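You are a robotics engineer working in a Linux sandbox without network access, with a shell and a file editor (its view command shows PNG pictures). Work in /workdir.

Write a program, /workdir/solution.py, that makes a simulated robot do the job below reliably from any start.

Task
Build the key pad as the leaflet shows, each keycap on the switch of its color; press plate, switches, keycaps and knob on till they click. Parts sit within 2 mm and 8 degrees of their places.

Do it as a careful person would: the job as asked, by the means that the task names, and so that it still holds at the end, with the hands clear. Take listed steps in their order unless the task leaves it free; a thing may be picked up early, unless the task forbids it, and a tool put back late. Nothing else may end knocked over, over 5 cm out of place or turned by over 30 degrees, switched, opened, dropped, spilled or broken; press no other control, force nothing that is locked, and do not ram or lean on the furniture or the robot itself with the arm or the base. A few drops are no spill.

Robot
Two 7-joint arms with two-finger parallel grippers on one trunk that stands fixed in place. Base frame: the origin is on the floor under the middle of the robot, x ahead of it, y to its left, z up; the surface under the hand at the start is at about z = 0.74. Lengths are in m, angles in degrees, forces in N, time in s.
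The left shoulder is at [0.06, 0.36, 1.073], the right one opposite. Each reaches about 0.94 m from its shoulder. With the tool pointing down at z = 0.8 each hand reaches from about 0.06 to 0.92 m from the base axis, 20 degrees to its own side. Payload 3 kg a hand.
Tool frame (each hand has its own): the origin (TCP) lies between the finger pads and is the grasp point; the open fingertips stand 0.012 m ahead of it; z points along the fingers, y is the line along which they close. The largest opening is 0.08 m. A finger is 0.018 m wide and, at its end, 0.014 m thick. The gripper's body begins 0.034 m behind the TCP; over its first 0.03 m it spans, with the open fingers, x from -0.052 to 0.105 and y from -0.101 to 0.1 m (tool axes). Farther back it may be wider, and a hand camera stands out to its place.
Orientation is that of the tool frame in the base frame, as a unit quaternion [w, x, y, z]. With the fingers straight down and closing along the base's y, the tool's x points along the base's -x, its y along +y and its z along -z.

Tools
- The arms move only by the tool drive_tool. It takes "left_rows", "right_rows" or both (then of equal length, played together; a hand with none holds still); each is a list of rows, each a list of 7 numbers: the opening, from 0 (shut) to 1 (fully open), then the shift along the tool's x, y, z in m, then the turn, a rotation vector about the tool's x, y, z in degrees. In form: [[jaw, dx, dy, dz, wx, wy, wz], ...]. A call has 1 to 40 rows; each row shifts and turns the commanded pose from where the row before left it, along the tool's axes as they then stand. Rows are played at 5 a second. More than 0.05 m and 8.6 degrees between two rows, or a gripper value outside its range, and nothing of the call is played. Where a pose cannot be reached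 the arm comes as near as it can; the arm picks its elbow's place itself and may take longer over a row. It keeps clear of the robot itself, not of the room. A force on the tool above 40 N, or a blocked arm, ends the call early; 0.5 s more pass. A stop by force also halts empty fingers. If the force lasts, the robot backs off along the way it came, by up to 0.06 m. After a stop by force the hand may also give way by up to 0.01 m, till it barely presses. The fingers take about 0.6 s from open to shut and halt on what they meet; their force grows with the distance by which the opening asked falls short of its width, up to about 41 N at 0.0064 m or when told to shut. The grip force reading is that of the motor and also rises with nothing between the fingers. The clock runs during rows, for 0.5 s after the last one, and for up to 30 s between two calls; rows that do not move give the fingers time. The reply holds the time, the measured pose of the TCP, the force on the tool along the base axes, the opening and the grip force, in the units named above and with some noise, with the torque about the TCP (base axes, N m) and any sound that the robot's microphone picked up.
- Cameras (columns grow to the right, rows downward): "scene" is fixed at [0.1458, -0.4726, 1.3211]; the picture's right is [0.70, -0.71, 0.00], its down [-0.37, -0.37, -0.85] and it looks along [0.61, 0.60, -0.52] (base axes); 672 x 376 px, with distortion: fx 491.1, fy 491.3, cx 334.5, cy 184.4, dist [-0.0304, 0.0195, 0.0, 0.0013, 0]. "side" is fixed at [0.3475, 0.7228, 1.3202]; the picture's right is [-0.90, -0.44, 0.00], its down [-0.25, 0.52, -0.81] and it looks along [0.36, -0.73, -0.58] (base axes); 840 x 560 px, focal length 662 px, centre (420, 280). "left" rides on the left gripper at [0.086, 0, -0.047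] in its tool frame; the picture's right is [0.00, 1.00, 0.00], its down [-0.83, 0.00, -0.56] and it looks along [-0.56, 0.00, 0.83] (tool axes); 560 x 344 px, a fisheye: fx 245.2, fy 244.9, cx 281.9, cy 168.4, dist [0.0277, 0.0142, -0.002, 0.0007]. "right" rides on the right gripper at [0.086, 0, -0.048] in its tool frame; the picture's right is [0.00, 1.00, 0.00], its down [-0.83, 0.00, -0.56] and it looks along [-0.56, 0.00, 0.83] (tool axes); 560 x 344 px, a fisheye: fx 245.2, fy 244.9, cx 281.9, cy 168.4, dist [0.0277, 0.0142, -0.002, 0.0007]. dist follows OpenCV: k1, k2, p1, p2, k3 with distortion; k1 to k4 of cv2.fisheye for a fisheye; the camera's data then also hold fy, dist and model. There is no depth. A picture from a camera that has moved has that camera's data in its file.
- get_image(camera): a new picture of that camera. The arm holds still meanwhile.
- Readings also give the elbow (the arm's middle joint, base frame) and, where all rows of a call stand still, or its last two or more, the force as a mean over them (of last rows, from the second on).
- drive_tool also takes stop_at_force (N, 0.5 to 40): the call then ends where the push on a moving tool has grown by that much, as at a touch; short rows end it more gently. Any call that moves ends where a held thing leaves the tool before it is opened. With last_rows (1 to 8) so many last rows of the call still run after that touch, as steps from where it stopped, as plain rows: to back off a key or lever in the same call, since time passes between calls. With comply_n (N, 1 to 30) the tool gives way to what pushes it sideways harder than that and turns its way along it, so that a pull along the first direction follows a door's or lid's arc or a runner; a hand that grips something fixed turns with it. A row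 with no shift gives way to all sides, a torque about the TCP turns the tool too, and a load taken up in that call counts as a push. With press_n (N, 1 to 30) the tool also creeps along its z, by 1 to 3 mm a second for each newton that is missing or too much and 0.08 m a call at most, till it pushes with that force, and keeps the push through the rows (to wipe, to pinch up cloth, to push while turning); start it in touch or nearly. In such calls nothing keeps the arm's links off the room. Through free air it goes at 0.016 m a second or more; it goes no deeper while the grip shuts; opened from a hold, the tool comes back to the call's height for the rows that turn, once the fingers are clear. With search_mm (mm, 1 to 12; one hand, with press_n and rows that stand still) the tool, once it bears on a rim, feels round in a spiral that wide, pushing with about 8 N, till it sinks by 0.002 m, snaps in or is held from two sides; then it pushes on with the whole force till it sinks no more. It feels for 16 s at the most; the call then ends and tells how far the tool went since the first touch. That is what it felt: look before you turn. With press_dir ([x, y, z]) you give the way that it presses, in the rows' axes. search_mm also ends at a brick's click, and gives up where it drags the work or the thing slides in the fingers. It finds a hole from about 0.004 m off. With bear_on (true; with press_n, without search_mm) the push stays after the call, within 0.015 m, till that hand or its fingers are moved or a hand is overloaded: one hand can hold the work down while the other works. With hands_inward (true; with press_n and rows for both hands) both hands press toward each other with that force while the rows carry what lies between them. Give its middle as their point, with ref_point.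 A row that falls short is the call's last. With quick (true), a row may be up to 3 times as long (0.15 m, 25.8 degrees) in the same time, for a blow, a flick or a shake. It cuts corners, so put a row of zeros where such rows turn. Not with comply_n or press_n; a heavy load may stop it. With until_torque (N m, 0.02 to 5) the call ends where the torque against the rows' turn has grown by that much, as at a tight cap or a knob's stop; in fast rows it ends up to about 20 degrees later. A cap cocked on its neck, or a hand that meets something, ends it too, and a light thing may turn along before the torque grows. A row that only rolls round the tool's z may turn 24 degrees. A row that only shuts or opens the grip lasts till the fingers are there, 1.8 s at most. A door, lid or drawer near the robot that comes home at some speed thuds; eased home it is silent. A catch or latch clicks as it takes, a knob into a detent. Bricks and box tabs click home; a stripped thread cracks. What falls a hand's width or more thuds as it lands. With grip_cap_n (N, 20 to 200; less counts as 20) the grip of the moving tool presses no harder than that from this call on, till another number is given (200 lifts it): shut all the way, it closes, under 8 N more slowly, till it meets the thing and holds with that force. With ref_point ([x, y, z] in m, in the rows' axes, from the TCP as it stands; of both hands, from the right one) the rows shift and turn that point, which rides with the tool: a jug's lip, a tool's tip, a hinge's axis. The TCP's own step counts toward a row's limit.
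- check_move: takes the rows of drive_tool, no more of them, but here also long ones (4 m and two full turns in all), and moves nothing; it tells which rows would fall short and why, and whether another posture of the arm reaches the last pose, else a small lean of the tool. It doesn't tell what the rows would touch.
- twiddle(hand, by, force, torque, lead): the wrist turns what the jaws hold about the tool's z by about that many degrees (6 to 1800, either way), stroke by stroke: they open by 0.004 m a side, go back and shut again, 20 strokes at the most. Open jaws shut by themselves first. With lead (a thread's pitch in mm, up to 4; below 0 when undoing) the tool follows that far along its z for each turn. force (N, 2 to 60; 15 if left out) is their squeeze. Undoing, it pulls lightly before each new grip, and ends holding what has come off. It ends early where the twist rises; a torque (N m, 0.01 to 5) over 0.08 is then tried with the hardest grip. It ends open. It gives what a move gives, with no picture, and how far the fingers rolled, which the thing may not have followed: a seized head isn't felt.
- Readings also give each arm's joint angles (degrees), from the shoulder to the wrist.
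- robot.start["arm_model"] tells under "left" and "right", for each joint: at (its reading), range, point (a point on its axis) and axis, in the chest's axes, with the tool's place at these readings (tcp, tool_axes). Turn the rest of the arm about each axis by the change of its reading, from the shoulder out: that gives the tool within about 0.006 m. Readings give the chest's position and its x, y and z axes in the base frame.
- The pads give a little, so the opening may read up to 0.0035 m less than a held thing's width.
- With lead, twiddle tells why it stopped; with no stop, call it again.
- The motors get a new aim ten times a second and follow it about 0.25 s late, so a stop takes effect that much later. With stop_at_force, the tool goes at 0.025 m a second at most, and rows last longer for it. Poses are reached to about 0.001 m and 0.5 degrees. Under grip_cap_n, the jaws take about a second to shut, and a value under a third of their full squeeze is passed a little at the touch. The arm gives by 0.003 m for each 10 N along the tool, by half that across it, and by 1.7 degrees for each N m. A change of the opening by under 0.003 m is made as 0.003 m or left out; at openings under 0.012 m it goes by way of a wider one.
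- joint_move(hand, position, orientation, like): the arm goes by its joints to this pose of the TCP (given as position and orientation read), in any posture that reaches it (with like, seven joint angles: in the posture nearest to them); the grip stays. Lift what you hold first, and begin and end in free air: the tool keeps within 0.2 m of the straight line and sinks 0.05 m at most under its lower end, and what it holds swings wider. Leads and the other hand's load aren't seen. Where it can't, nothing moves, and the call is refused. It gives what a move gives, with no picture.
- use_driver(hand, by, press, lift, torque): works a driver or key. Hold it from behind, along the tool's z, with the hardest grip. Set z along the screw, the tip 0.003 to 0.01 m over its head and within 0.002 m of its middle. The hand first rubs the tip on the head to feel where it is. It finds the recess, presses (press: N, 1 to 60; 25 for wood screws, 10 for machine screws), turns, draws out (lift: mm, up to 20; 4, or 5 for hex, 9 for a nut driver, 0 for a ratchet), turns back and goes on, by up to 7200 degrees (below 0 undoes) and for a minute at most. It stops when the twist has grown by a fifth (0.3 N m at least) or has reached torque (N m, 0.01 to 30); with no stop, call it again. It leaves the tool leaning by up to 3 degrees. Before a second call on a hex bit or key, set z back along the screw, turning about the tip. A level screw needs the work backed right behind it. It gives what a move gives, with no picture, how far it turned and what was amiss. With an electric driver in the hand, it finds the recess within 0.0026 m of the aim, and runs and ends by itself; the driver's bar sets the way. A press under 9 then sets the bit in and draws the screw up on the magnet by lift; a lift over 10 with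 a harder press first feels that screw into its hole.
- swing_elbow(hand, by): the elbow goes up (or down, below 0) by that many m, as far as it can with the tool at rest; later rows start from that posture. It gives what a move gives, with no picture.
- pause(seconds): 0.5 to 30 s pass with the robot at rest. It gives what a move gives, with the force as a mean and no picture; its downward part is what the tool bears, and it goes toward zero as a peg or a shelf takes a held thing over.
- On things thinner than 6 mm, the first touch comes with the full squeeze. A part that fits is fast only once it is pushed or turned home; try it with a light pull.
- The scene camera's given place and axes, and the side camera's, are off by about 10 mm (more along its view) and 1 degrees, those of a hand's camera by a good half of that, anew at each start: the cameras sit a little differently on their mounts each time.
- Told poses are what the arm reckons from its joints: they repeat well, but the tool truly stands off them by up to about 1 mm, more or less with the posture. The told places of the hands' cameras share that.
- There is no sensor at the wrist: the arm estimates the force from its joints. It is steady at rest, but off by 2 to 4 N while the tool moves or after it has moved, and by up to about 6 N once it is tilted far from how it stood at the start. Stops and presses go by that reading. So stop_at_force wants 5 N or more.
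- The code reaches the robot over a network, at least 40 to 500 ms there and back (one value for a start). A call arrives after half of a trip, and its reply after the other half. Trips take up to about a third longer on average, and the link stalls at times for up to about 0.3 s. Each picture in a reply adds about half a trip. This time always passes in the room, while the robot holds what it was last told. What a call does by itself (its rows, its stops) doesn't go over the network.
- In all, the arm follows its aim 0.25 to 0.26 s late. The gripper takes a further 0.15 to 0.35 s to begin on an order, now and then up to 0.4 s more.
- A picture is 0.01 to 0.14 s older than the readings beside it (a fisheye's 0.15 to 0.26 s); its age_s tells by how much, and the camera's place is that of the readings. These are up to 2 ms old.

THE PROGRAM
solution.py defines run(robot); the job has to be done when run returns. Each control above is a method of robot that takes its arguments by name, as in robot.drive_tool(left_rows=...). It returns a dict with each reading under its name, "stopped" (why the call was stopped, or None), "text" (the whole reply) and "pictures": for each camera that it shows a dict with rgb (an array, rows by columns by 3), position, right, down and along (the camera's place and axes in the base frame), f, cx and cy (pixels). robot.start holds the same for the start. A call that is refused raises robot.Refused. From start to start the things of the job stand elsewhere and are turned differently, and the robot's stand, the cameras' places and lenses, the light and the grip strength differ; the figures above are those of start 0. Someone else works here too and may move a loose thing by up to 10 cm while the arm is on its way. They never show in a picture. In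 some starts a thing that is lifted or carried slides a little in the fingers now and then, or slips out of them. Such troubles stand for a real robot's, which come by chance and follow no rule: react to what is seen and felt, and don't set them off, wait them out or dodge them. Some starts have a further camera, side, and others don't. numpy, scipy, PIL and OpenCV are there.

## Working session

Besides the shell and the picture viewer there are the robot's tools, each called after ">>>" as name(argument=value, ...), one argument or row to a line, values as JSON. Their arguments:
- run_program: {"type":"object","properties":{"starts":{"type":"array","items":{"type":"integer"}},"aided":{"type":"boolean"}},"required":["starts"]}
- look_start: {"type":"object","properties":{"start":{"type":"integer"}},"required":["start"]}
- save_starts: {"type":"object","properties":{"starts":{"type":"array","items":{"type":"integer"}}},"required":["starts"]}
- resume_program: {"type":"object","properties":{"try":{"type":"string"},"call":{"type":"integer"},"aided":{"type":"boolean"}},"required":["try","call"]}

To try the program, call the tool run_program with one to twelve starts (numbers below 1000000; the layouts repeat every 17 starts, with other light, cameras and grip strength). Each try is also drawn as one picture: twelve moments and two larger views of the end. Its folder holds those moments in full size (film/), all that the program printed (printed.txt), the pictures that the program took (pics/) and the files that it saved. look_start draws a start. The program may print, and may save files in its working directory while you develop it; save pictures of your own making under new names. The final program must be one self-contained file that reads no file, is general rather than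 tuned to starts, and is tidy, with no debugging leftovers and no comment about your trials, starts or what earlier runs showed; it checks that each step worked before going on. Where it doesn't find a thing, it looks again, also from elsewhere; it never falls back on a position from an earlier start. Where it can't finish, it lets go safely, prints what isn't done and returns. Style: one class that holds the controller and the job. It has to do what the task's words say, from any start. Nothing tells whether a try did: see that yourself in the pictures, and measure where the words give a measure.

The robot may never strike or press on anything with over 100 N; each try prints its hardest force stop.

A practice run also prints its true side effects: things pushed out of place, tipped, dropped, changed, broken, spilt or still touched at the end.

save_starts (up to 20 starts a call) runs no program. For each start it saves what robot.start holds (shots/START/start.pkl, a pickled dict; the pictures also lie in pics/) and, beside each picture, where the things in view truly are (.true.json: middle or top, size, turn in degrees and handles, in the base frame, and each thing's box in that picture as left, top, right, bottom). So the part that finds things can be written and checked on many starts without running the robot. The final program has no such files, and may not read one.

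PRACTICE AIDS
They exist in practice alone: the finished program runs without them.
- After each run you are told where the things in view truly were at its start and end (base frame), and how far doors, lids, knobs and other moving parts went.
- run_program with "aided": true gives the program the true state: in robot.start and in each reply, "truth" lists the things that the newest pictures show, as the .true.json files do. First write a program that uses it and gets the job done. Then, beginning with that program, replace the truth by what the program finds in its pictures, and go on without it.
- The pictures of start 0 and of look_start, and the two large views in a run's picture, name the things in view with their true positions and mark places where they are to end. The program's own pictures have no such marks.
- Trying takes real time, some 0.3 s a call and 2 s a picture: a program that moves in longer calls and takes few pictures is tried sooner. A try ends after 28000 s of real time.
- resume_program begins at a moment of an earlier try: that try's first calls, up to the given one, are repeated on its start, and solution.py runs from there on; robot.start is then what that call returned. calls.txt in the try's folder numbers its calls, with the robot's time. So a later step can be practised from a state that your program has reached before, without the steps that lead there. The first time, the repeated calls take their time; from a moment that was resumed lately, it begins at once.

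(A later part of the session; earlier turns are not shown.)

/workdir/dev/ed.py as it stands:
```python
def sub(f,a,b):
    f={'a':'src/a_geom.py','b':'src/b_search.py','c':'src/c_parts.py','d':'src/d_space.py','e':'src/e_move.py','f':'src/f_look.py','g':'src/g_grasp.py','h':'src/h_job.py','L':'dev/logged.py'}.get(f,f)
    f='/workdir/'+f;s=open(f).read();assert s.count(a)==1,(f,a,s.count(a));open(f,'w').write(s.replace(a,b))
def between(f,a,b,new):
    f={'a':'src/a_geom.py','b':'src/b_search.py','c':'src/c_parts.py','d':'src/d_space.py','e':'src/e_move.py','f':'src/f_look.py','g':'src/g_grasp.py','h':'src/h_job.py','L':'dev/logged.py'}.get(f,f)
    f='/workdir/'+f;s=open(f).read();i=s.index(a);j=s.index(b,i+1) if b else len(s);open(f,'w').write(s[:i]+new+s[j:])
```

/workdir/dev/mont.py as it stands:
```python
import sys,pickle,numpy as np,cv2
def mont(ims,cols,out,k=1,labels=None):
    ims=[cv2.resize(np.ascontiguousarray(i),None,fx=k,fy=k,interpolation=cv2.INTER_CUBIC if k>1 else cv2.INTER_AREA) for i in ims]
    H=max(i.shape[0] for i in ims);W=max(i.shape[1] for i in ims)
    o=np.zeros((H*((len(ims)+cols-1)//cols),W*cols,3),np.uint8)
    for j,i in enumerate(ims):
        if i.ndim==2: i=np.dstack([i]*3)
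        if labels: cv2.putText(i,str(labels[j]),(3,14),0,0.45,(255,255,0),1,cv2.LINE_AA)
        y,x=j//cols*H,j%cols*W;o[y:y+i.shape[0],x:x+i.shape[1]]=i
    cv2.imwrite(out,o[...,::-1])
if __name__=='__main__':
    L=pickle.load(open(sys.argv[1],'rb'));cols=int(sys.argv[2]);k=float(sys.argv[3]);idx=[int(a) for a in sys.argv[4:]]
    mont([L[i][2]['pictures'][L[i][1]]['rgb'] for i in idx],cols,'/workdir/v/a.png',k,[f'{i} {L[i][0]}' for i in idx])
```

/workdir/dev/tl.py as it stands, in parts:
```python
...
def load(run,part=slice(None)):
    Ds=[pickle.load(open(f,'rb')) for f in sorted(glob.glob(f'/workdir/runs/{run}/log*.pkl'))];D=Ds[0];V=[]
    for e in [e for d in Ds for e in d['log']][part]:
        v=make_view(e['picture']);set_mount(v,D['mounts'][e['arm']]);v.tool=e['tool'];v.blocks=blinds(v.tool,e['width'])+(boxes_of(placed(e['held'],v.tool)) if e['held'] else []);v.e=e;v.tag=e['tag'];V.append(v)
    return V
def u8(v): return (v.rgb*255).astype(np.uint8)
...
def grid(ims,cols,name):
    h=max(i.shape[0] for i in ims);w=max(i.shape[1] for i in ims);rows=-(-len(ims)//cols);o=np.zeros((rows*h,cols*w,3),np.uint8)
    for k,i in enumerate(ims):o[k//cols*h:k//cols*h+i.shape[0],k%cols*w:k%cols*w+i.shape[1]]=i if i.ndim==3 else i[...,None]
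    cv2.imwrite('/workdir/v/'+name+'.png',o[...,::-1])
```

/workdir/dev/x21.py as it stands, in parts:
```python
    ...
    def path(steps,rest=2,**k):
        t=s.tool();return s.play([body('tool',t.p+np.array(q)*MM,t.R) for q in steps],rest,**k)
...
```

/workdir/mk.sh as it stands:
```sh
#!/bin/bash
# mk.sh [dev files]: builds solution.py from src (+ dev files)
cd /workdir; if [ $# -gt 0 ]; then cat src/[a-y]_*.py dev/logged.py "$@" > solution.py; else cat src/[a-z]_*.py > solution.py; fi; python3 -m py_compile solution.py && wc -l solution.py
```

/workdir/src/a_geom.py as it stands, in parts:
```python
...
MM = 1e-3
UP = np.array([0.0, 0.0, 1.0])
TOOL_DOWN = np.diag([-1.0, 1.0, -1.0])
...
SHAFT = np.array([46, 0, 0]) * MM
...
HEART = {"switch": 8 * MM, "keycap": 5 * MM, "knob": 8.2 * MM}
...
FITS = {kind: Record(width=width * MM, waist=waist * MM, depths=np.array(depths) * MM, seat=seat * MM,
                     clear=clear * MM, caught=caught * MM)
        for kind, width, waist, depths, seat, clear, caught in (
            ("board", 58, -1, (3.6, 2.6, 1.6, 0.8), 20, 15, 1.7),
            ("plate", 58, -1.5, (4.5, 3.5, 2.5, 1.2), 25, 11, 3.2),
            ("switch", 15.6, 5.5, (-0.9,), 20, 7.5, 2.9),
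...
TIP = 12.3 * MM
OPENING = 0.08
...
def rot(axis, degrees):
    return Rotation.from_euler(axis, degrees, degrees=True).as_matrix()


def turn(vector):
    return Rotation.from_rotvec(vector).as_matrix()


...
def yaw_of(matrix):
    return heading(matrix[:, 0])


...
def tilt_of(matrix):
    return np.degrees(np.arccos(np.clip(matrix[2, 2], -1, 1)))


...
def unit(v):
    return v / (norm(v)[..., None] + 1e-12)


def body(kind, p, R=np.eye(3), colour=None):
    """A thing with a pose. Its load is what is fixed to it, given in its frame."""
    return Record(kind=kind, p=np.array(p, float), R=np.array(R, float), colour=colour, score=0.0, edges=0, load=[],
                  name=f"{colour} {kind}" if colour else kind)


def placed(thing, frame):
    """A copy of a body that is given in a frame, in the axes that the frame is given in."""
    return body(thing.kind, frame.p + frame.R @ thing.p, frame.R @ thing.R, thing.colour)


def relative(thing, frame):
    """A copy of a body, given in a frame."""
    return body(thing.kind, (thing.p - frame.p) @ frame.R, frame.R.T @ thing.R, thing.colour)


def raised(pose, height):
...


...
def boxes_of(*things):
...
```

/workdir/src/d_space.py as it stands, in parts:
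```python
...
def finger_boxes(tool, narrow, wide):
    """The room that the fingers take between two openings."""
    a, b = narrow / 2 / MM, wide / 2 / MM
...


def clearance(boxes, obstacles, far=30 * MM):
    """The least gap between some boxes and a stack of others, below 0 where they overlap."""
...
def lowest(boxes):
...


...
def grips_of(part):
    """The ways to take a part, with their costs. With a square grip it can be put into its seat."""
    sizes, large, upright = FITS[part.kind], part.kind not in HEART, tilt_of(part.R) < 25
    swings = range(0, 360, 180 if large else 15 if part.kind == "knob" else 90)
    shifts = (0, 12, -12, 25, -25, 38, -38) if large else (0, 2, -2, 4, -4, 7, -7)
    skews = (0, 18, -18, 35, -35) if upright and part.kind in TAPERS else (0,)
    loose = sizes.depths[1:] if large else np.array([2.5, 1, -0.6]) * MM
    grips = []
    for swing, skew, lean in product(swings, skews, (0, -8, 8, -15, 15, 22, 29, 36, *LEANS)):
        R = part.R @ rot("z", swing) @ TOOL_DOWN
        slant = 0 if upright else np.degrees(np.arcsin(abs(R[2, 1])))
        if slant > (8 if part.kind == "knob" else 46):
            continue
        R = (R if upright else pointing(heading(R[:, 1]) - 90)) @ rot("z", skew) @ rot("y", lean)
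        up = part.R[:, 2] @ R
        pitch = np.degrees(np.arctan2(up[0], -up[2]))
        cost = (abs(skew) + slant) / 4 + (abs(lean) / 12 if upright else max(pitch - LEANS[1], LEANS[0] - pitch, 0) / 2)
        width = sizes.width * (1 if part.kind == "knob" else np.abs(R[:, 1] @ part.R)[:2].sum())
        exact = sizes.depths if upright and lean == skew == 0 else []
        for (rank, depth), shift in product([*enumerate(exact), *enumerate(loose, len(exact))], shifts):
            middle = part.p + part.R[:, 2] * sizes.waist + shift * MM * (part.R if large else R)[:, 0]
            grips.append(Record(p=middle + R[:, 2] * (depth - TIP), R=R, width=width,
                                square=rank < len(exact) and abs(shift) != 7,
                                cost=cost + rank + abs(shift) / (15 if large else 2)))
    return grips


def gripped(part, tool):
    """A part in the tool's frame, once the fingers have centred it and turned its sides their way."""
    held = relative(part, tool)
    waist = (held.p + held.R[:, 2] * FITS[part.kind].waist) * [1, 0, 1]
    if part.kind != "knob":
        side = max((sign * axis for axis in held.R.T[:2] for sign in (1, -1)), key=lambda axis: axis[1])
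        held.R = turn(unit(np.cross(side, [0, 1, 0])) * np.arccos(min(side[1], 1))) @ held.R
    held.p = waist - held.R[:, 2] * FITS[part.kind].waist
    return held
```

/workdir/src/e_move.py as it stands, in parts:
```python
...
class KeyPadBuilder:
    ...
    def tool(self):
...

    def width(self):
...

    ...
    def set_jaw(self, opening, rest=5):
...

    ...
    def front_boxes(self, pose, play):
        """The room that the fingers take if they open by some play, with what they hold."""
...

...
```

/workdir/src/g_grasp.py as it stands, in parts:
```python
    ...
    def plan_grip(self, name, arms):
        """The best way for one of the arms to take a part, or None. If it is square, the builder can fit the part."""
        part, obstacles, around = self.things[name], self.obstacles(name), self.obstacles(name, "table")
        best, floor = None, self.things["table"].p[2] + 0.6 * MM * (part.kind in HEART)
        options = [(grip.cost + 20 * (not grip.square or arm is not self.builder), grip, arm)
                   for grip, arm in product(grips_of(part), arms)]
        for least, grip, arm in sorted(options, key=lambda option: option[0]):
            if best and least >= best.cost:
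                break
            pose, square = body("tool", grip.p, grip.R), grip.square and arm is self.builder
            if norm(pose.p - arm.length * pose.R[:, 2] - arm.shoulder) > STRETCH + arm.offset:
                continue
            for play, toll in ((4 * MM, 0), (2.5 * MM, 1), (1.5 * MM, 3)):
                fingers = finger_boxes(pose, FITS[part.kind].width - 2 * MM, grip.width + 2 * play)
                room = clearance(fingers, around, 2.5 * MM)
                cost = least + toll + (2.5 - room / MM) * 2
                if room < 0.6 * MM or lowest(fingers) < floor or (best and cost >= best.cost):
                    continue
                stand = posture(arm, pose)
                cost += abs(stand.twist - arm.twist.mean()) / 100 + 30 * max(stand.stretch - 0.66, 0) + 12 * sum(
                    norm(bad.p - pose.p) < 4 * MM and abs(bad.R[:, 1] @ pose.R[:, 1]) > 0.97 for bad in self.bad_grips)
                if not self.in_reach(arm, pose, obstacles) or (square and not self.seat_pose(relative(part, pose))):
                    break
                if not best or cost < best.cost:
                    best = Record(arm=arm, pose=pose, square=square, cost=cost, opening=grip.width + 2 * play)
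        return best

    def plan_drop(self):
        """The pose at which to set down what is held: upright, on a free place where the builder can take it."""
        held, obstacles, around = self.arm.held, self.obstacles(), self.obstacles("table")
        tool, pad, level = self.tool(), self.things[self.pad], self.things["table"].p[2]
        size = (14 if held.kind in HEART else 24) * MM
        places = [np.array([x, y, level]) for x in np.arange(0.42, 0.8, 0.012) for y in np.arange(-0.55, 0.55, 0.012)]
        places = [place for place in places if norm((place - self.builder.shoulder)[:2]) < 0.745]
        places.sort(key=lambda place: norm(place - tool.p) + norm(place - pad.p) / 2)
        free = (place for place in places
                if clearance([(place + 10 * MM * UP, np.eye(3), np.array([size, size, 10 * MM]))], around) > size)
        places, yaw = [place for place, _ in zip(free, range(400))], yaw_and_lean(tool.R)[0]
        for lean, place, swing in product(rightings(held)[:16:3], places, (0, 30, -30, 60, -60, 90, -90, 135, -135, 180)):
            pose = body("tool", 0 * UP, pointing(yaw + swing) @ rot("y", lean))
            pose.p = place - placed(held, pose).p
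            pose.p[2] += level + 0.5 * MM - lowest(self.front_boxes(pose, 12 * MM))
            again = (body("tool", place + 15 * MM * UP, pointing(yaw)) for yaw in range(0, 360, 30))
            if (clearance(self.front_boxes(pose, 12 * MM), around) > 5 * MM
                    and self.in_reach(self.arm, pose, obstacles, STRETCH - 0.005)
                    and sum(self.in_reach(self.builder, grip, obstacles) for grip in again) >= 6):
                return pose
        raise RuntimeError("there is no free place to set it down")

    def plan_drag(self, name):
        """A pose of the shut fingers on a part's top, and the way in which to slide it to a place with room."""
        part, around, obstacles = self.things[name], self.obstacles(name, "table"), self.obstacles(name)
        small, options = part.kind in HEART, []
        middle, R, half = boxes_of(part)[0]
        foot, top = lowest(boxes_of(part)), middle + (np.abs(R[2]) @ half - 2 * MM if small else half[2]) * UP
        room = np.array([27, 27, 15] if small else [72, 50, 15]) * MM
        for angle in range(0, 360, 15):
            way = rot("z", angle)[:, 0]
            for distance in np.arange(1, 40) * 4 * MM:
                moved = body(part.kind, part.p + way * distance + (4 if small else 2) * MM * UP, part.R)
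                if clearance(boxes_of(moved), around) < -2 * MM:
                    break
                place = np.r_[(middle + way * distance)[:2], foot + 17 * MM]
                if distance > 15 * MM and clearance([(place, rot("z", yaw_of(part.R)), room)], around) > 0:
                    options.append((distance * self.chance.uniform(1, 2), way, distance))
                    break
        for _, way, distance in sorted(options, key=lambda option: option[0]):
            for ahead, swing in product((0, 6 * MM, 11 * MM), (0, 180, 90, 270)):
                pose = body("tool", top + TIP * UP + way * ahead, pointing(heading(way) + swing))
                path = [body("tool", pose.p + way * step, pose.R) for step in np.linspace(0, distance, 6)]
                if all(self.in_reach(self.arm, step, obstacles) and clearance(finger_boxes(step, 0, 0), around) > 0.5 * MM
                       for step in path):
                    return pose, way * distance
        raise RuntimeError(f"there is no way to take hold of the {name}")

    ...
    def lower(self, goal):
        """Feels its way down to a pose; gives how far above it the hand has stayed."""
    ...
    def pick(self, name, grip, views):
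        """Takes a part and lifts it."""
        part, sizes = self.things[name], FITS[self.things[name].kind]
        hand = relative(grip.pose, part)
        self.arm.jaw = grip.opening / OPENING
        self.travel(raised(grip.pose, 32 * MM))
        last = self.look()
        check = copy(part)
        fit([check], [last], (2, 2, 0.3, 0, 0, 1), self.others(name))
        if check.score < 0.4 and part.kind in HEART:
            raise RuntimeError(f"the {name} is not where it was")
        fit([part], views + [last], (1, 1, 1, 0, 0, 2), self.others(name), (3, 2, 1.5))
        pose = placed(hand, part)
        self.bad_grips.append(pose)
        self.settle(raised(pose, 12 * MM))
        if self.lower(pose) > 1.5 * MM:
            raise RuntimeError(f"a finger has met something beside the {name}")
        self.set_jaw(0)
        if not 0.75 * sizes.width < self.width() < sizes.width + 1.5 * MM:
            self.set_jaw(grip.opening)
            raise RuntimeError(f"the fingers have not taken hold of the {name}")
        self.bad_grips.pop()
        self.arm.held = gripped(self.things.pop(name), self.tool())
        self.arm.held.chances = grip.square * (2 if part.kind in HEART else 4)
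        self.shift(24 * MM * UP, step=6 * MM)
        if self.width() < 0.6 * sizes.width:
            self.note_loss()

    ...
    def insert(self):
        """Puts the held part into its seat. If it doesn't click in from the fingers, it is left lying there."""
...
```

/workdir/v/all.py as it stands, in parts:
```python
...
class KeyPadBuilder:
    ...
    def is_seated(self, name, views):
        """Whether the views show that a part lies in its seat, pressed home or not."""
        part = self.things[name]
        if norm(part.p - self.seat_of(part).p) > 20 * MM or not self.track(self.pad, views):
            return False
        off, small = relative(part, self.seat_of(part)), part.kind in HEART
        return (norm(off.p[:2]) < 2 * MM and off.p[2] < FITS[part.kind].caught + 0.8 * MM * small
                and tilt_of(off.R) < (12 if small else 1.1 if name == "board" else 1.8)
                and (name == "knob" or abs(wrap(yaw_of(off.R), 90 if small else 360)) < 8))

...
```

```bash
cd /workdir; cat dev/logged.py dev/x20.py dev/x22.py dev/tr.sh dev/mkres.py dev/tl.py dev/ed.py
```

```text
import pickle,time,traceback,functools
np.set_printoptions(suppress=True,linewidth=170,precision=2)
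def tbody(t):
    n=t['name'];p=np.array(t['centre'],float);R=rot('z',t['yaw'])
    if n=='switch plate': p[2]=t['foot_top_z'][1];return body('plate',p,R)
    if n=='pad circuit board': p[2]-=.0098;return body('board',p,R)
    p[2]=t['foot_top_z'][0]
    if n=='pad base': return body('base',p,R)
    if n=='volume knob': return body('knob',p,R)
    return body(n.split()[1],p,R,n.split()[0])
def show(b,tag=''): print('  ',tag,b.name,b.p*1e3,'yaw %.1f tilt %.1f score %.2f'%(yaw_of(b.R),tilt_of(b.R),b.score),flush=True)
class Spy:
    def __init__(s,robot,owner): s.r=robot;s.o=owner;s.start=robot.start;s.Refused=robot.Refused;s.n=0
    def __getattr__(s,k):
        def f(**kw):
            r=getattr(s.r,k)(**kw);s.n+=1;s.o.note(r);return r
        return f
class Logged(KeyPadBuilder):
    def __init__(s,robot):
        s.log=[];s.truth={};s.tag='';s.lines=[];s.depth=0;super().__init__(Spy(robot,s));s.note(robot.start)
    def note(s,r):
        for t in r.get('truth',[]) or []: s.truth[tbody(t).name]=t
    def say(s,*a):
        s.lines.append('%4d %4d %5.0f '%(s.robot.n,len(s.log),s.readings['t'])+'  '*s.depth+' '.join(map(str,a)))
    def state(s): return pickle.loads(pickle.dumps(dict(things=s.things,held=s.arm.held,pad=s.pad,colours=s.colours,todo=s.todo,arms={a.name:(a.mount,a.level,a.jaw) for a in s.arms},builder=s.builder.name,arm=s.arm.name,readings={k:v for k,v in s.readings.items() if k!='pictures'})))
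    def look(s):
        r=s.call('get_image',camera=s.arm.name);pic=r['pictures'][s.arm.name]
        s.log.append(dict(tag=s.tag,picture=pic,tool=s.tool(),width=s.width(),mount=s.arm.mount.copy(),truth=dict(s.truth),t=s.readings['t'],call=s.robot.n,**s.state()))
        return s.hand_view(pic)
    def play(s,poses,rest,**kw):
        try: return super().play(poses,rest,**kw)
        finally:
            r=s.readings;h=[l[:40] for l in r['text'].splitlines() if l.startswith('heard')]
            s.say('.',s.arm.name[0],len(poses),s.tool().p*1e3,'F',s.force().round(1),'w%.1f'%(s.width()*1e3),h or '',(r['stopped'] or '')[:60])
    def save(s):
        for k in range(0,max(len(s.log),1),40): pickle.dump(dict(log=s.log[k:k+40],mounts={a.name:a.mount for a in s.arms}),open('log%02d.pkl'%(k//40),'wb'))
        open('trace.txt','w').write('\n'.join(s.lines)+'\n')
def brief(x):
    if isinstance(x,Record) and hasattr(x,'kind'): return '<%s %s y%.1f t%.1f s%.2f>'%(x.name,x.p*1e3,yaw_of(x.R),tilt_of(x.R),x.score)
    if isinstance(x,Record) and hasattr(x,'opening'): return '<grip %s sq%d c%.1f o%.1f %s y%.0f l%.0f>'%(x.arm.name,x.square,x.cost,x.opening*1e3,x.pose.p*1e3,yaw_and_lean(x.pose.R)[0],180-tilt_of(x.pose.R))
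    if isinstance(x,Record): return getattr(x,'name','<>')
    if isinstance(x,(list,tuple)): return '['+', '.join(map(brief,x))+']'
    if isinstance(x,float): return '%.4g'%x
    if isinstance(x,np.ndarray): return str(x*1e3)
    return str(x)
def traced(name):
    f=getattr(KeyPadBuilder,name)
    def g(s,*a,**k):
        quiet=name in('plan_grip','plan_drop','track','match','check_hold','scan','is_seated','plan_drag')
        if not quiet: s.say('>',name,brief(a));s.tag=name
        s.depth+=1;t0=time.process_time()
        try: r=f(s,*a,**k)
        except Exception as e: s.depth-=1;s.say('!',name,repr(e));raise
        s.depth-=1;extra=''
        if name in('track','locate','calibrate'): extra=brief(s.things[a[0]])
        if name=='calibrate': extra+=' mount %s %s'%(s.arm.mount[:3]*1e3,np.degrees(s.arm.mount[3:]))
        if name=='scan': extra=''.join('\n'+' '*24+brief(s.things[n])+(' true %s t%d'%((tbody(s.truth[n]).p-s.things[n].p)*1e3,s.truth[n]['tilt']) if n in s.truth else '') for n in r)
        if name in('pick','check_hold'):
            h=s.arm.held;extra=brief(h)
            if name=='check_hold' and h.name in s.truth: extra+=' true %s t%d'%((tbody(s.truth[h.name]).p-s.tool().p)@s.tool().R*1e3,s.truth[h.name]['tilt'])
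        if quiet or extra or r is not None: s.say('<',name,a[0] if quiet and a and isinstance(a[0],str) else '',brief(r) if name not in('scan','locate','calibrate','inspect') else '',extra,'(%.1fs)'%(time.process_time()-t0))
        return r
    return g
for _n in 'survey match track locate calibrate read_leaflet scan inspect hunt plan_grip plan_drop pick take set_down push press feel_in check_hold line_up insert is_seated drag plan_drag finish recover review'.split():
    if hasattr(KeyPadBuilder,_n): setattr(Logged,_n,traced(_n))
def run(robot):
    s=Logged(robot)
    try: s.build();s.leave()
    except Exception: traceback.print_exc(limit=-3)
    finally: s.save();print('calls',s.robot.n,'pictures',len(s.log),'t',s.readings['t'],'todo',s.todo[:1])
def run(robot):
    s=Logged(robot)
    try:
        s.survey();s.prepare();s.read_leaflet();s.orient()
        s.todo=["board","plate"]+[f"{c} {k}" for k in TAPERS for c in s.colours]+["knob"]
        for name,offs in (('board',((0,50,0),(20,78,5))),('plate',((0,76,0),(-20,48,20),(40,20,50)))):
            for x,y,a in offs:
                for k in range(8):
                    if s.arm.held: break
                    s.attempt(s.advance,name)
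                print(name,'held',bool(s.arm.held),'after',k)
                if not s.arm.held: return
                b=s.things['base'];side=np.sign((s.things[s.arm.name+' tray'].p-b.p)@b.R[:,1])
                s.travel(body('tool',b.p+b.R@[x*MM,side*y*MM,.06],pointing(yaw_and_lean(s.aim().R)[0]+a)));s.look()
                s.set_jaw(.08);s.attempt(s.note_loss);s.say('DROPPED',x,y,a)
            for k in range(12):
                if name in s.todo: s.attempt(s.advance,name)
            print(name,name not in s.todo)
    except Exception: traceback.print_exc(limit=-3)
    finally: s.save();print('calls',s.robot.n,'pictures',len(s.log),'t',s.readings['t'],'todo',s.todo[:1])
#!/bin/bash
# tr.sh run [from-call] [lines] [m]  (m: with motion lines)
f=/workdir/runs/$1/trace.txt
awk -v a=${2:-0} '{ if ($1 ~ /^[0-9]+$/) on=($1>=a); if (on) print }' $f | if [ -z "$4" ]; then grep -v ' \. [lr] '; else cat; fi | grep -v '< plan_grip' | sed -E 's/ +/ /g' | cut -c1-190 | head -${3:-40}
"""mkres.py run picture-index|c<call> script.py : builds solution.py that restores the logged state; prints the call to resume from"""
import sys,pickle,base64,subprocess,zlib
run,k,script=sys.argv[1:4]
import glob
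L=[e for f in sorted(glob.glob(f'/workdir/runs/{run}/log*.pkl')) for e in pickle.load(open(f,'rb'))['log']]
e=[x for x in L if x['call']<=int(k[1:])][-1] if k[0]=='c' else L[int(k)]
st={a:e.get(a) for a in 'things held pad colours todo arms builder arm'.split()}
open('/workdir/v/state.py','w').write('''
STATE=%r
def restore(robot):
    import base64,zlib
    e=pickle.loads(zlib.decompress(base64.b64decode(STATE)));s=Logged(robot)
    s.things=e['things'];s.pad=e['pad'];s.colours=e['colours'];s.todo=e['todo']
    for a in s.arms:
        a.mount[:],a.level,a.jaw=e['arms'][a.name]
        if a.name==e['builder']: s.builder=a
        else: s.helper=a
    for a in s.arms:
        s.arm=a;s.look()
    s.arm=[a for a in s.arms if a.name==e['arm']][0];s.arm.held=e['held']
    return s
def run(robot):
    s=restore(robot)
    try: script(s)
    except Exception: traceback.print_exc(limit=-3)
    finally: s.save();print('calls',s.robot.n,'todo',s.todo[:2])
'''%base64.b64encode(zlib.compress(pickle.dumps(st))).decode())
subprocess.run(['/workdir/mk.sh','/workdir/v/state.py',script]);print('call',e['call'],'t',e['t'],e['tag'])
"""dev helpers: load the sources, draw overlays"""
import sys,pickle,glob,json,time
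sys.path.insert(0,'/workdir/dev')
from mont import mont
open('/workdir/v/all.py','w').write(''.join(open(_f).read() for _f in sorted(glob.glob('/workdir/src/[a-y]_*.py'))));exec(compile(''.join(open(_f).read() for _f in sorted(glob.glob('/workdir/src/[a-y]_*.py'))),'/workdir/v/all.py','exec'))
np.set_printoptions(suppress=True,linewidth=170,precision=3)
def logview(e,mount=None):
    tag,h,r=e[:3];v=make_view(r['pictures'][h])
    if mount is not None:set_mount(v,mount)
    if h+'_position' in r:
        q=r[h+'_orientation'];v.tool=body('tool',r[h+'_position'],Rotation.from_quat([q[1],q[2],q[3],q[0]]).as_matrix())
        v.blocks=blinds(v.tool,r[h+'_gripper_width'])
    return v
def overlay(v,things,k=4,size=None,reach=1.5,gamma=.7):
    things=things if isinstance(things,list) else [things]
    im=cv2.resize((255*v.rgb**gamma).astype(np.uint8),None,fx=k,fy=k,interpolation=cv2.INTER_CUBIC)
    for t in things:
        P,n,q,w=observe(t,v,reach);uv=project(v,P@t.R.T+t.p)
        for a,b,c,m in zip(uv,q,w,n):
            good=abs((a-b)@m)<.8 and c>.2
            cv2.circle(im,tuple(np.round((a+.5)*k-.5).astype(int).tolist()),1,(0,255,255) if good else (255,0,255),-1)
    if size:
        u=(project(v,things[0].p+things[0].R@UP*.007)*k).astype(int);s=int(size*k//2)
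        im=np.pad(im,((s,s),(s,s),(0,0)));u=np.clip(u,0,[im.shape[1]-2*s,im.shape[0]-2*s]);im=im[u[1]:u[1]+2*s,u[0]:u[0]+2*s]
    return np.ascontiguousarray(im)
def tbody(t):
    n=t['name'];p=np.array(t['centre'],float);R=rot('z',t['yaw'])
    if n=='switch plate': p[2]=t['foot_top_z'][1];return body('plate',p,R)
    if n=='pad circuit board': p[2]-=.0098;return body('board',p,R)
    p[2]=t['foot_top_z'][0]
    if n=='pad base': return body('base',p,R)
    if n=='volume knob': return body('knob',p,R)
    return body(n.split()[1],p,R,n.split()[0])
M3=np.array([-4.899e-3,-1.869e-3,5.58e-3,*np.radians([-0.304,0.303,-0.637])])
def rect(v,c,size,cell,z,g=.7):
    n=(np.array(size)/cell).astype(int);X,Y=np.meshgrid(c[0]+(np.arange(n[0])-n[0]/2)*cell,c[1]-(np.arange(n[1])-n[1]/2)*cell)
    uv=project(v,np.dstack([X,Y,X*0+z]));return (255*np.clip(sample(v.rgb,uv),0,1)**g*in_picture(v,uv)[...,None]).astype(np.uint8)
def truths(files):
    T={}
    for f in files:
        for t in json.load(open(f))['things']: T[t['name']]=t
    return T
def start(i):
    s=pickle.load(open(f'/workdir/shots/{i}/start.pkl','rb'));V={}
    for c,p in s['pictures'].items():
        V[c]=logview(('',c,s)) if c in('left','right') else make_view(p)
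    return s,V,truths(glob.glob(f'/workdir/shots/{i}/pics/*.true.json'))
def load(run,part=slice(None)):
    Ds=[pickle.load(open(f,'rb')) for f in sorted(glob.glob(f'/workdir/runs/{run}/log*.pkl'))];D=Ds[0];V=[]
    for e in [e for d in Ds for e in d['log']][part]:
        v=make_view(e['picture']);set_mount(v,D['mounts'][e['arm']]);v.tool=e['tool'];v.blocks=blinds(v.tool,e['width'])+(boxes_of(placed(e['held'],v.tool)) if e['held'] else []);v.e=e;v.tag=e['tag'];V.append(v)
    return V
def u8(v): return (v.rgb*255).astype(np.uint8)
RGB=dict(red=(255,0,0),yellow=(200,180,0),blue=(0,80,255),green=(0,150,0),orange=(255,130,0),purple=(150,0,200),k=(0,0,0),gray=(130,130,130),cyan=(0,220,220))
class Plot:
    def __init__(s,n=380,lim=1):
        s.n=n;s.lim=lim;s.im=np.full((n,n,3),235,np.uint8)
        for r in(.25,.5,.75,1):cv2.circle(s.im,(n//2,n//2),int(r*n/2/lim),(200,200,200))
        for a in range(0,360,30):cv2.line(s.im,(n//2,n//2),(int(n/2*(1+np.cos(np.radians(a)))),int(n/2*(1+np.sin(np.radians(a))))),(200,200,200))
    def scatter(s,x,y,c,**k):
        for a,b in zip(x,y):cv2.circle(s.im,(int(s.n/2*(1+a/s.lim)),int(s.n/2*(1-b/s.lim))),1,RGB[c],-1)
def grid(ims,cols,name):
    h=max(i.shape[0] for i in ims);w=max(i.shape[1] for i in ims);rows=-(-len(ims)//cols);o=np.zeros((rows*h,cols*w,3),np.uint8)
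    for k,i in enumerate(ims):o[k//cols*h:k//cols*h+i.shape[0],k%cols*w:k%cols*w+i.shape[1]]=i if i.ndim==3 else i[...,None]
    cv2.imwrite('/workdir/v/'+name+'.png',o[...,::-1])
def sub(f,a,b):
    f={'a':'src/a_geom.py','b':'src/b_search.py','c':'src/c_parts.py','d':'src/d_space.py','e':'src/e_move.py','f':'src/f_look.py','g':'src/g_grasp.py','h':'src/h_job.py','L':'dev/logged.py'}.get(f,f)
    f='/workdir/'+f;s=open(f).read();assert s.count(a)==1,(f,a,s.count(a));open(f,'w').write(s.replace(a,b))
def between(f,a,b,new):
    f={'a':'src/a_geom.py','b':'src/b_search.py','c':'src/c_parts.py','d':'src/d_space.py','e':'src/e_move.py','f':'src/f_look.py','g':'src/g_grasp.py','h':'src/h_job.py','L':'dev/logged.py'}.get(f,f)
    f='/workdir/'+f;s=open(f).read();i=s.index(a);j=s.index(b,i+1) if b else len(s);open(f,'w').write(s[:i]+new+s[j:])
```

```bash
cd /workdir; dev/tr.sh 028_start0 38 90 m; ls runs/028_start0 runs/028_start0/film
```

```text
 38 16 74 < match board <board [621.66 156.7 749.37] y-151.7 t13.5 s1.00> (0.5s)
 39 16 76 . l 4 [643.5 185.8 834.8] F [-0.4 0.4 1.6] w79.8 
 40 17 76 < track board True <board [622.01 156.84 748.66] y-151.7 t13.8 s1.00> (0.0s)
 40 17 76 < locate <board [622.01 156.84 748.66] y-151.7 t13.8 s1.00> (0.6s)
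 40 17 76 < is_seated board False (0.0s)
 40 17 76 > drag [board]
 40 17 76 < plan_drag board [<tool [622.12 156.64 760.98] y-0.0 t180.0 s0.00>, [-60. 0. 0.]] (0.0s)
 41 17 83 . l 23 [622.6 157. 791.2] F [-0.9 -0.7 1.4] w0.0 
 42 17 88 . l 18 [622.5 156.6 764.6] F [-0.9 -0.5 2.2] w0.0 stopped in row 17 (left hand): the force on the tool changed
 43 17 89 . l 5 [622.6 156.5 764.3] F [ 0.2 -0.3 2.9] w0.0 stopped in row 4 (left hand): the force on the tool changed 
 44 17 94 . l 21 [561.6 156.5 754.1] F [ 0.7 -0.9 5.6] w0.0 
 45 17 97 . l 6 [561.7 156.2 787.6] F [-0.1 -0.8 1.8] w0.0 
 45 17 97 > take [board]
 45 17 97 > locate [board, -22.03]
 46 17 103 . l 23 [557.6 121.2 834.3] F [ 0.3 -0.3 0.5] w80.1 
 47 18 103 < match board <board [593.52 156.74 742.35] y-152.8 t0.2 s1.00> (0.6s)
 48 18 105 . l 2 [589.8 120.8 826.9] F [0.2 0.1 1.2] w80.1 
 49 19 105 < match board <board [593.79 156.73 742.3 ] y-152.8 t0.2 s1.00> (0.3s)
 50 19 108 . l 3 [616.3 185.4 827.3] F [ 0.4 -1.8 0.7] w80.1 
 51 20 108 < track board True <board [594.45 156.84 741.25] y-152.8 t0.4 s1.00> (0.0s)
 51 20 108 < locate <board [594.45 156.84 741.25] y-152.8 t0.4 s1.00> (1.0s)
 51 20 108 < is_seated board False (0.0s)
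 51 20 108 > drag [board]
 51 20 108 < plan_drag board [<tool [594.46 156.84 753.55] y-15.0 t180.0 s0.00>, [-19.32 5.18 0. ]] (0.1s)
 52 20 116 . l 27 [593.9 156.7 783.7] F [ 0.4 -0.6 1.4] w0.0 
 53 20 120 . l 18 [596.6 155.6 754.2] F [ 0.2 -1. -0.6] w0.0 stopped in row 18 (left hand): the force on the tool changed
 54 20 121 . l 3 [595.8 156.5 754.2] F [ 0.5 -0.8 0.2] w0.0 stopped in row 3 (left hand): the force on the tool changed 
 55 20 124 . l 7 [578.1 160.4 754.1] F [ 1.4 -2. 4. ] w0.0 
 56 20 126 . l 6 [576.9 161.6 787.2] F [0.6 0.9 0.5] w0.0 
 56 20 126 > take [board]
 56 20 126 > locate [board, -21.02]
 57 20 133 . l 25 [572.6 125.6 825.8] F [ 0.6 -0.2 0.2] w79.5 
 58 21 133 < match board <board [577.03 160.24 742.56] y-152.8 t0.3 s1.00> (0.6s)
 59 21 135 . l 3 [599.1 189.3 827.1] F [-0.2 -0.4 1.4] w79.5 
 60 22 135 < track board True <board [577.44 160.35 741.75] y-152.7 t0.1 s1.00> (0.0s)
 60 22 135 < locate <board [577.44 160.35 741.75] y-152.7 t0.1 s1.00> (0.6s)
 60 22 135 < is_seated board False (0.0s)
 60 22 135 > drag [board]
 60 22 135 < plan_drag board [<tool [577.45 160.35 754.05] y-15.0 t180.0 s0.00>, [-15.45 4.14 0. ]] (0.1s)
 61 22 143 . l 25 [577.6 160.2 784.6] F [-1.3 0.8 1.9] w0.0 
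 62 22 147 . l 18 [577.5 160.2 754.3] F [0.1 0.6 0.8] w0.0 stopped in row 18 (left hand): the force on the tool changed
 63 22 149 . l 3 [577.9 160. 754.2] F [ 0.2 -1.1 1.7] w0.0 stopped in row 4 (left hand): the force on the tool changed 
 64 22 151 . l 6 [562.5 163.7 754.2] F [ 1.5 -0.6 6.2] w0.0 
 65 22 153 . l 6 [563.2 164. 787.5] F [ 0.7 0.2 -0.4] w0.0 
 65 22 153 > take [board]
 65 22 153 > locate [board, -21.27]
 66 22 160 . l 25 [558.8 128.3 825.5] F [-0.2 0.7 0.6] w79.5 
 67 23 160 < match board <board [571.09 161.39 742.23] y-152.8 t0.3 s1.00> (0.5s)
 68 23 163 . l 4 [592.4 190.3 827.4] F [-0.5 -1.6 1.2] w79.5 
 69 24 163 < track board True <board [571.48 161.39 741.77] y-152.8 t0.1 s1.00> (0.0s)
 69 24 163 < locate <board [571.48 161.39 741.77] y-152.8 t0.1 s1.00> (0.6s)
 69 24 163 < is_seated board False (0.0s)
 69 24 163 > drag [board]
 69 24 163 < plan_drag board [<tool [571.48 161.4 754.07] y30.0 t180.0 s0.00>, [-13.86 -8. 0. ]] (0.1s)
 70 24 169 . l 19 [571.5 161.4 784.2] F [ 0.1 -0.2 1.1] w0.0 
 71 24 173 . l 18 [572.6 160.8 754.2] F [-0.2 -0.7 0.5] w0.0 stopped in row 19 (left hand): the force on the tool changed
 72 24 175 . l 3 [572.1 161.1 754.2] F [ 1.2 -1.3 1. ] w0.0 stopped in row 4 (left hand): the force on the tool changed 
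 73 24 177 . l 6 [558.4 153.2 753.9] F [1.6 0.3 5.1] w0.0 
 74 24 180 . l 6 [558.2 153.3 787.8] F [-0.1 -0.1 1. ] w0.0 
 74 24 180 > take [board]
 74 24 180 > locate [board, -22.54]
 75 24 185 . l 18 [553.4 117.2 827. ] F [ 0.5 0.4 -0. ] w80.1 
 76 25 185 < match board <board [559.9 154.02 742.57] y-152.9 t0.2 s1.00> (0.5s)
 77 25 188 . l 4 [582.1 182.2 827.8] F [ 0.9 -0.4 2. ] w80.1 
 78 26 188 < track board True <board [560.51 154.09 741.66] y-152.8 t0.3 s1.00> (0.0s)
 78 26 188 < locate <board [560.51 154.09 741.66] y-152.8 t0.3 s1.00> (0.6s)
 78 26 188 < is_seated board False (0.0s)
 78 26 188 > drag [board]
 78 26 188 < plan_drag board [<tool [560.51 154.09 753.96] y-150.0 t180.0 s0.00>, [13.86 8. 0. ]] (0.0s)
 79 26 192 . l 9 [560.7 154.4 784.2] F [ 0.1 -0.1 2.2] w0.0 
 80 26 196 . l 18 [561. 154. 754.2] F [ 1. -0.2 2.6] w0.0 stopped in row 19 (left hand): the force on the tool changed
 81 26 198 . l 3 [561.3 153.7 754.2] F [0.3 0.1 2.7] w0.0 stopped in row 4 (left hand): the force on the tool changed 
 82 26 200 . l 6 [574.8 162.1 753.8] F [-0.9 -0.2 5.8] w0.0 
 83 26 202 . l 6 [575.7 162.2 787.8] F [-0.2 0.6 1.3] w0.0 
 83 26 202 > take [board]
 83 26 202 > locate [board, -21.04]
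 84 26 205 . l 8 [571. 125.8 825.9] F [ 0.4 0.6 -1. ] w80.1 
 85 27 205 < match board <board [571.66 158.78 742.61] y-152.9 t0.3 s1.00> (0.5s)
 86 27 208 . l 3 [593.2 188. 827.9] F [-0.9 -0. 1. ] w80.1 
 87 28 208 < track board True <board [572.25 158.9 741.52] y-152.8 t0.3 s1.00> (0.0s)
 87 28 208 < locate <board [572.25 158.9 741.52] y-152.8 t0.3 s1.00> (0.6s)
 87 28 208 < is_seated board False (0.0s)
 87 28 208 > drag [board]
 87 28 208 < plan_drag board [<tool [572.25 158.9 753.82] y-15.0 t180.0 s0.00>, [-15.45 4.14 0. ]] (0.1s)
 88 28 216 . l 25 [572.7 158.6 785. ] F [1.3 0.2 0.8] w0.0 
 89 28 220 . l 18 [572.4 158.4 754.3] F [-0.1 -0.1 1. ] w0.0 stopped in row 19 (left hand): the force on the tool changed
 90 28 222 . l 3 [572.9 158.3 754.2] F [-1.7 -0.1 1. ] w0.0 stopped in row 4 (left hand): the force on the tool changed 
 91 28 224 . l 6 [558.7 161.9 754.1] F [ 0.7 -2.3 5.5] w0.0 
 92 28 226 . l 6 [558. 162.6 786.5] F [ 1.4 -1.3 -0.2] w0.0 
 92 28 226 > take [board]
runs/028_start0:
calls.txt
film
film.png
log00.pkl
pics
printed.txt
solution.py
trace.txt

runs/028_start0/film:
00_0s.png
01_19s.png
02_38s.png
03_51s.png
04_74s.png
05_94s.png
06_124s.png
07_151s.png
08_180s.png
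09_202s.png
10_246s.png
11_278s.png
```

```bash
cd /workdir; dev/tr.sh 028_start4 30 30; cat > /tmp/a.py <<'E'
import sys;sys.path.insert(0,'/workdir/dev')
from tl import *
V=load('028_start4');print(len(V))
for n,t in V[-1].e['things'].items(): print(n,t.p*1e3,round(yaw_of(t.R),1),round(tilt_of(t.R),1))
print(V[-1].e['arms'])
grid([u8(v) for v in V[-2:]],2,'a')
V=load('028_start0');print(V[-1].e['arms'],V[-1].e['things']['table'].p)
E
python3 /tmp/a.py
```

```text
 34 14 63 < pick None <board [ 0.22 -0. 7.11] y-180.0 t179.8 s0.00> (0.1s)
 37 15 69 > recover []
 37 15 69 DROPPED 0 50 0
 37 15 69 > take [board]
 37 15 69 > locate [board, 8.534]
 39 16 71 < match board <board [ 627.68 -281.14 749.37] y-5.8 t14.2 s1.00> (0.5s)
 41 17 74 < track board True <board [ 627.72 -281.1 749.3 ] y-5.9 t14.2 s1.00> (0.0s)
 41 17 74 < locate <board [ 627.72 -281.1 749.3 ] y-5.9 t14.2 s1.00> (0.6s)
 41 17 74 < is_seated board False (0.0s)
 41 17 74 > drag [board]
 41 17 74 ! plan_drag RuntimeError('there is no way to take hold of the board')
 41 17 74 ! drag RuntimeError('there is no way to take hold of the board')
 41 17 74 ! take RuntimeError('there is no way to take hold of the board')
 41 17 74 > recover []
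 41 17 74 > take [board]
 41 17 74 > locate [board, 7.892]
 43 18 76 < match board <board [ 627.78 -281.42 749.42] y-5.8 t14.2 s1.00> (0.6s)
 45 19 79 < track board True <board [ 627.89 -281.29 749.18] y-5.9 t14.1 s1.00> (0.0s)
 45 19 79 < locate <board [ 627.89 -281.29 749.18] y-5.9 t14.1 s1.00> (0.6s)
 45 19 79 < is_seated board False (0.0s)
 45 19 79 > drag [board]
 45 19 79 ! plan_drag RuntimeError('there is no way to take hold of the board')
 45 19 79 ! drag RuntimeError('there is no way to take hold of the board')
 45 19 79 ! take RuntimeError('there is no way to take hold of the board')
 45 19 79 > recover []
 45 19 79 > take [board]
 45 19 79 > locate [board, 7.872]
 47 20 82 < match board <board [ 627.68 -281.43 749.52] y-5.7 t14.2 s1.00> (0.6s)
 49 21 84 < track board True <board [ 627.97 -281.04 748.7 ] y-5.9 t14.2 s1.00> (0.0s)
 49 21 84 < locate <board [ 627.97 -281.04 748.7 ] y-5.9 t14.2 s1.00> (0.6s)
31
table [  0.      0.    739.738] 0.0 0.0
leaflet [ 497.658 -146.912  740.01 ] 88.6 0.0
base [ 638.053 -224.045  739.738] -7.6 0.1
plate [ 705.889 -405.676  758.852] 89.2 0.1
left tray [662.  -3. 740.] 0.0 0.0
right tray [ 660.861 -404.99   742.585] -0.8 0.1
board [ 627.593 -281.333  749.582] -5.8 14.3
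{'left': (array([0., 0., 0., 0., 0., 0.]), None, 1.0), 'right': (array([ 0.003, -0.001,  0.007,  0.006, -0.005, -0.008]), np.float64(0.7397382946916666), 1.0)}
{'left': (array([ 0.001,  0.006, -0.007,  0.007,  0.008,  0.014]), np.float64(0.740278944908375), 1.0), 'right': (array([0., 0., 0., 0., 0., 0.]), None, 1.0)} [0.   0.   0.74]
```

View /workdir/v/a.png

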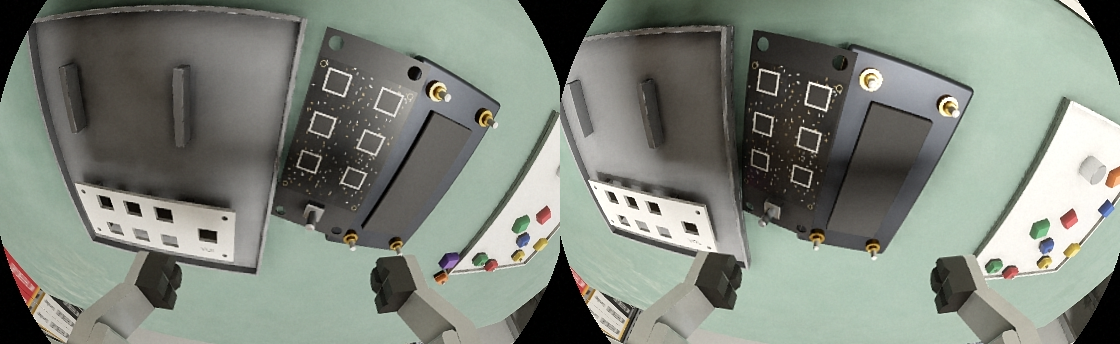

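```bash
cd /workdir
cat > /tmp/e.py <<'E'
import sys;sys.path.insert(0,'/workdir/dev')
from ed import *
sub('a','(3.6, 2.6, 1.6, 0.8)','(3.6, 2.6, 1.6, -0.7)')
sub('a','(4.5, 3.5, 2.5, 1.2)','(4.5, 3.5, 2.5, -0.5)')
sub('d','''            middle = part.p + part.R[:, 2] * sizes.waist + shift * MM * (part.R if large else R)[:, 0]
            grips.append(Record(p=middle + R[:, 2] * (depth - TIP), R=R, width=width,
                                square=rank < len(exact) and abs(shift) != 7,
                                cost=cost + rank + abs(shift) / (15 if large else 2)))
    return grips
''','''            middle = part.p + part.R[:, 2] * sizes.waist + shift * MM * (part.R if large else R)[:, 0]
            grips.append(Record(p=middle + R[:, 2] * (depth - TIP), R=R, width=sizes.width, span=width,
                                middle=sizes.waist * UP, deeper=large * (sizes.depths[0] - depth),
                                square=rank < len(exact) and abs(shift) != 7,
                                cost=cost + rank + abs(shift) / (15 if large else 2)))
    for swing, lean in product(range(0, 360, 90), (0, -15, 15) if part.kind == "board" else ()):
        R, middle = part.R @ rot("z", swing) @ TOOL_DOWN @ rot("y", lean), SHAFT + 4 * MM * UP
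        grips.append(Record(p=part.p + part.R @ middle + R[:, 2] * ((2 - abs(lean) / 7) * MM - TIP), R=R, width=14 * MM,
                            span=14 * MM, middle=middle, deeper=0, square=False, cost=abs(lean) / 5))
    return grips
''')
between('d','def gripped(',None,'''def gripped(part, tool, middle):
    """A part in the tool's frame, once the fingers have centred a point of it and turned its sides their way."""
    held = relative(part, tool)
    centred = (held.p + held.R @ middle) * [1, 0, 1]
    if part.kind != "knob":
        side = max((sign * axis for axis in held.R.T[:2] for sign in (1, -1)), key=lambda axis: axis[1])
        held.R = turn(unit(np.cross(side, [0, 1, 0])) * np.arccos(min(side[1], 1))) @ held.R
    held.p = centred - held.R @ middle
    return held


def has_room(part, obstacles):
    """Whether there is room for the fingers round a part that lies level."""
    half = np.array([27, 27, 15] if part.kind in HEART else [70, 52, 15]) * MM
    middle = boxes_of(part)[0][0]
    return clearance([(np.r_[middle[:2], lowest(boxes_of(part)) + 17 * MM], rot("z", yaw_of(part.R)), half)], obstacles) > 0
''')
sub('g','finger_boxes(pose, FITS[part.kind].width - 2 * MM, grip.width + 2 * play)','finger_boxes(pose, grip.width - 2 * MM, grip.span + 2 * play)')
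sub('g','best = Record(arm=arm, pose=pose, square=square, cost=cost, opening=grip.width + 2 * play)',
 '''best = copy(grip)
                    best.arm, best.pose, best.square, best.cost, best.span = arm, pose, square, cost, grip.span + 2 * play''')
sub('g','''        size = (14 if held.kind in HEART else 24) * MM
''','')
sub('g','''        free = (place for place in places
                if clearance([(place + 10 * MM * UP, np.eye(3), np.array([size, size, 10 * MM]))], around) > size)
''','''        free = (place for place in places if has_room(body(held.kind, place, pad.R), around))
''')
sub('g','''            if (clearance(self.front_boxes(pose, 12 * MM), around) > 5 * MM
''','''            if (has_room(placed(held, pose), around) and clearance(self.front_boxes(pose, 12 * MM), around) > 5 * MM
''')
sub('g','''        foot, top = lowest(boxes_of(part)), middle + (np.abs(R[2]) @ half - 2 * MM if small else half[2]) * UP
        room = np.array([27, 27, 15] if small else [72, 50, 15]) * MM
        for angle in range(0, 360, 15):
            way = rot("z", angle)[:, 0]
''','''        top = middle + (np.abs(R[2]) @ half - 2 * MM if small else half[2]) * UP
        for angle in range(0, 360, 15):
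            way = rot("z", yaw_of(part.R) + angle)[:, 0]
''')
sub('g','''                place = np.r_[(middle + way * distance)[:2], foot + 17 * MM]
                if distance > 15 * MM and clearance([(place, rot("z", yaw_of(part.R)), room)], around) > 0:
''','''                if distance > 15 * MM and has_room(body(part.kind, part.p + way * distance, part.R), around):
''')
sub('g','''        part, sizes = self.things[name], FITS[self.things[name].kind]
        hand = relative(grip.pose, part)
        self.arm.jaw = grip.opening / OPENING''','''        part = self.things[name]
        hand = relative(grip.pose, part)
        self.arm.jaw = grip.span / OPENING''')
sub('g','if self.lower(pose) > 1.5 * MM:','if self.lower(raised(pose, -grip.deeper)) > grip.deeper + 1.5 * MM:')
sub('g','''0.75 * sizes.width < self.width() < sizes.width + 1.5 * MM:
            self.set_jaw(grip.opening)''','''0.75 * grip.width < self.width() < grip.width + 1.5 * MM:
            self.set_jaw(grip.span)''')
sub('g','gripped(self.things.pop(name), self.tool())','gripped(self.things.pop(name), self.tool(), grip.middle)')
sub('g','self.width() < 0.6 * sizes.width','self.width() < 0.6 * grip.width')
sub('L',"hasattr(x,'opening')","hasattr(x,'span')");sub('L','x.opening*1e3','x.span*1e3')
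E
python3 /tmp/e.py && ./mk.sh dev/x22.py; cat dev/t_plan.py | head -30
```

```text
1634 solution.py
from fake import *
for i in map(int,sys.argv[1:]):
    r=Fake(i);s=KeyPadBuilder(r);t0=time.time();s.survey();T=start(i)[2];s.colours=['red','yellow','blue','green','orange','purple']
    for t in T.values(): b=tbody(t);b.score=1;s.things[b.name]=b
    for a in s.arms:
        tr=s.things[a.name+' tray'];set_mount(a.view,np.zeros(6))
    s.orient();out=[]
    for n in ['board','plate']+[f'{c} {k}' for k in TAPERS for c in s.colours]+['knob']:
        if n not in s.things: out.append(n+':?');continue
        g=s.plan_grip(n,s.arms);out.append(n[:2]+n.split()[-1][0]+':'+('%s%.0f'%('Q' if g.square else 'B' if g.arm is s.builder else 'H',g.cost) if g else '--'))
        s.things.pop(n)
    print(i,' '.join(out),'%.1fs'%(time.time()-t0))
```

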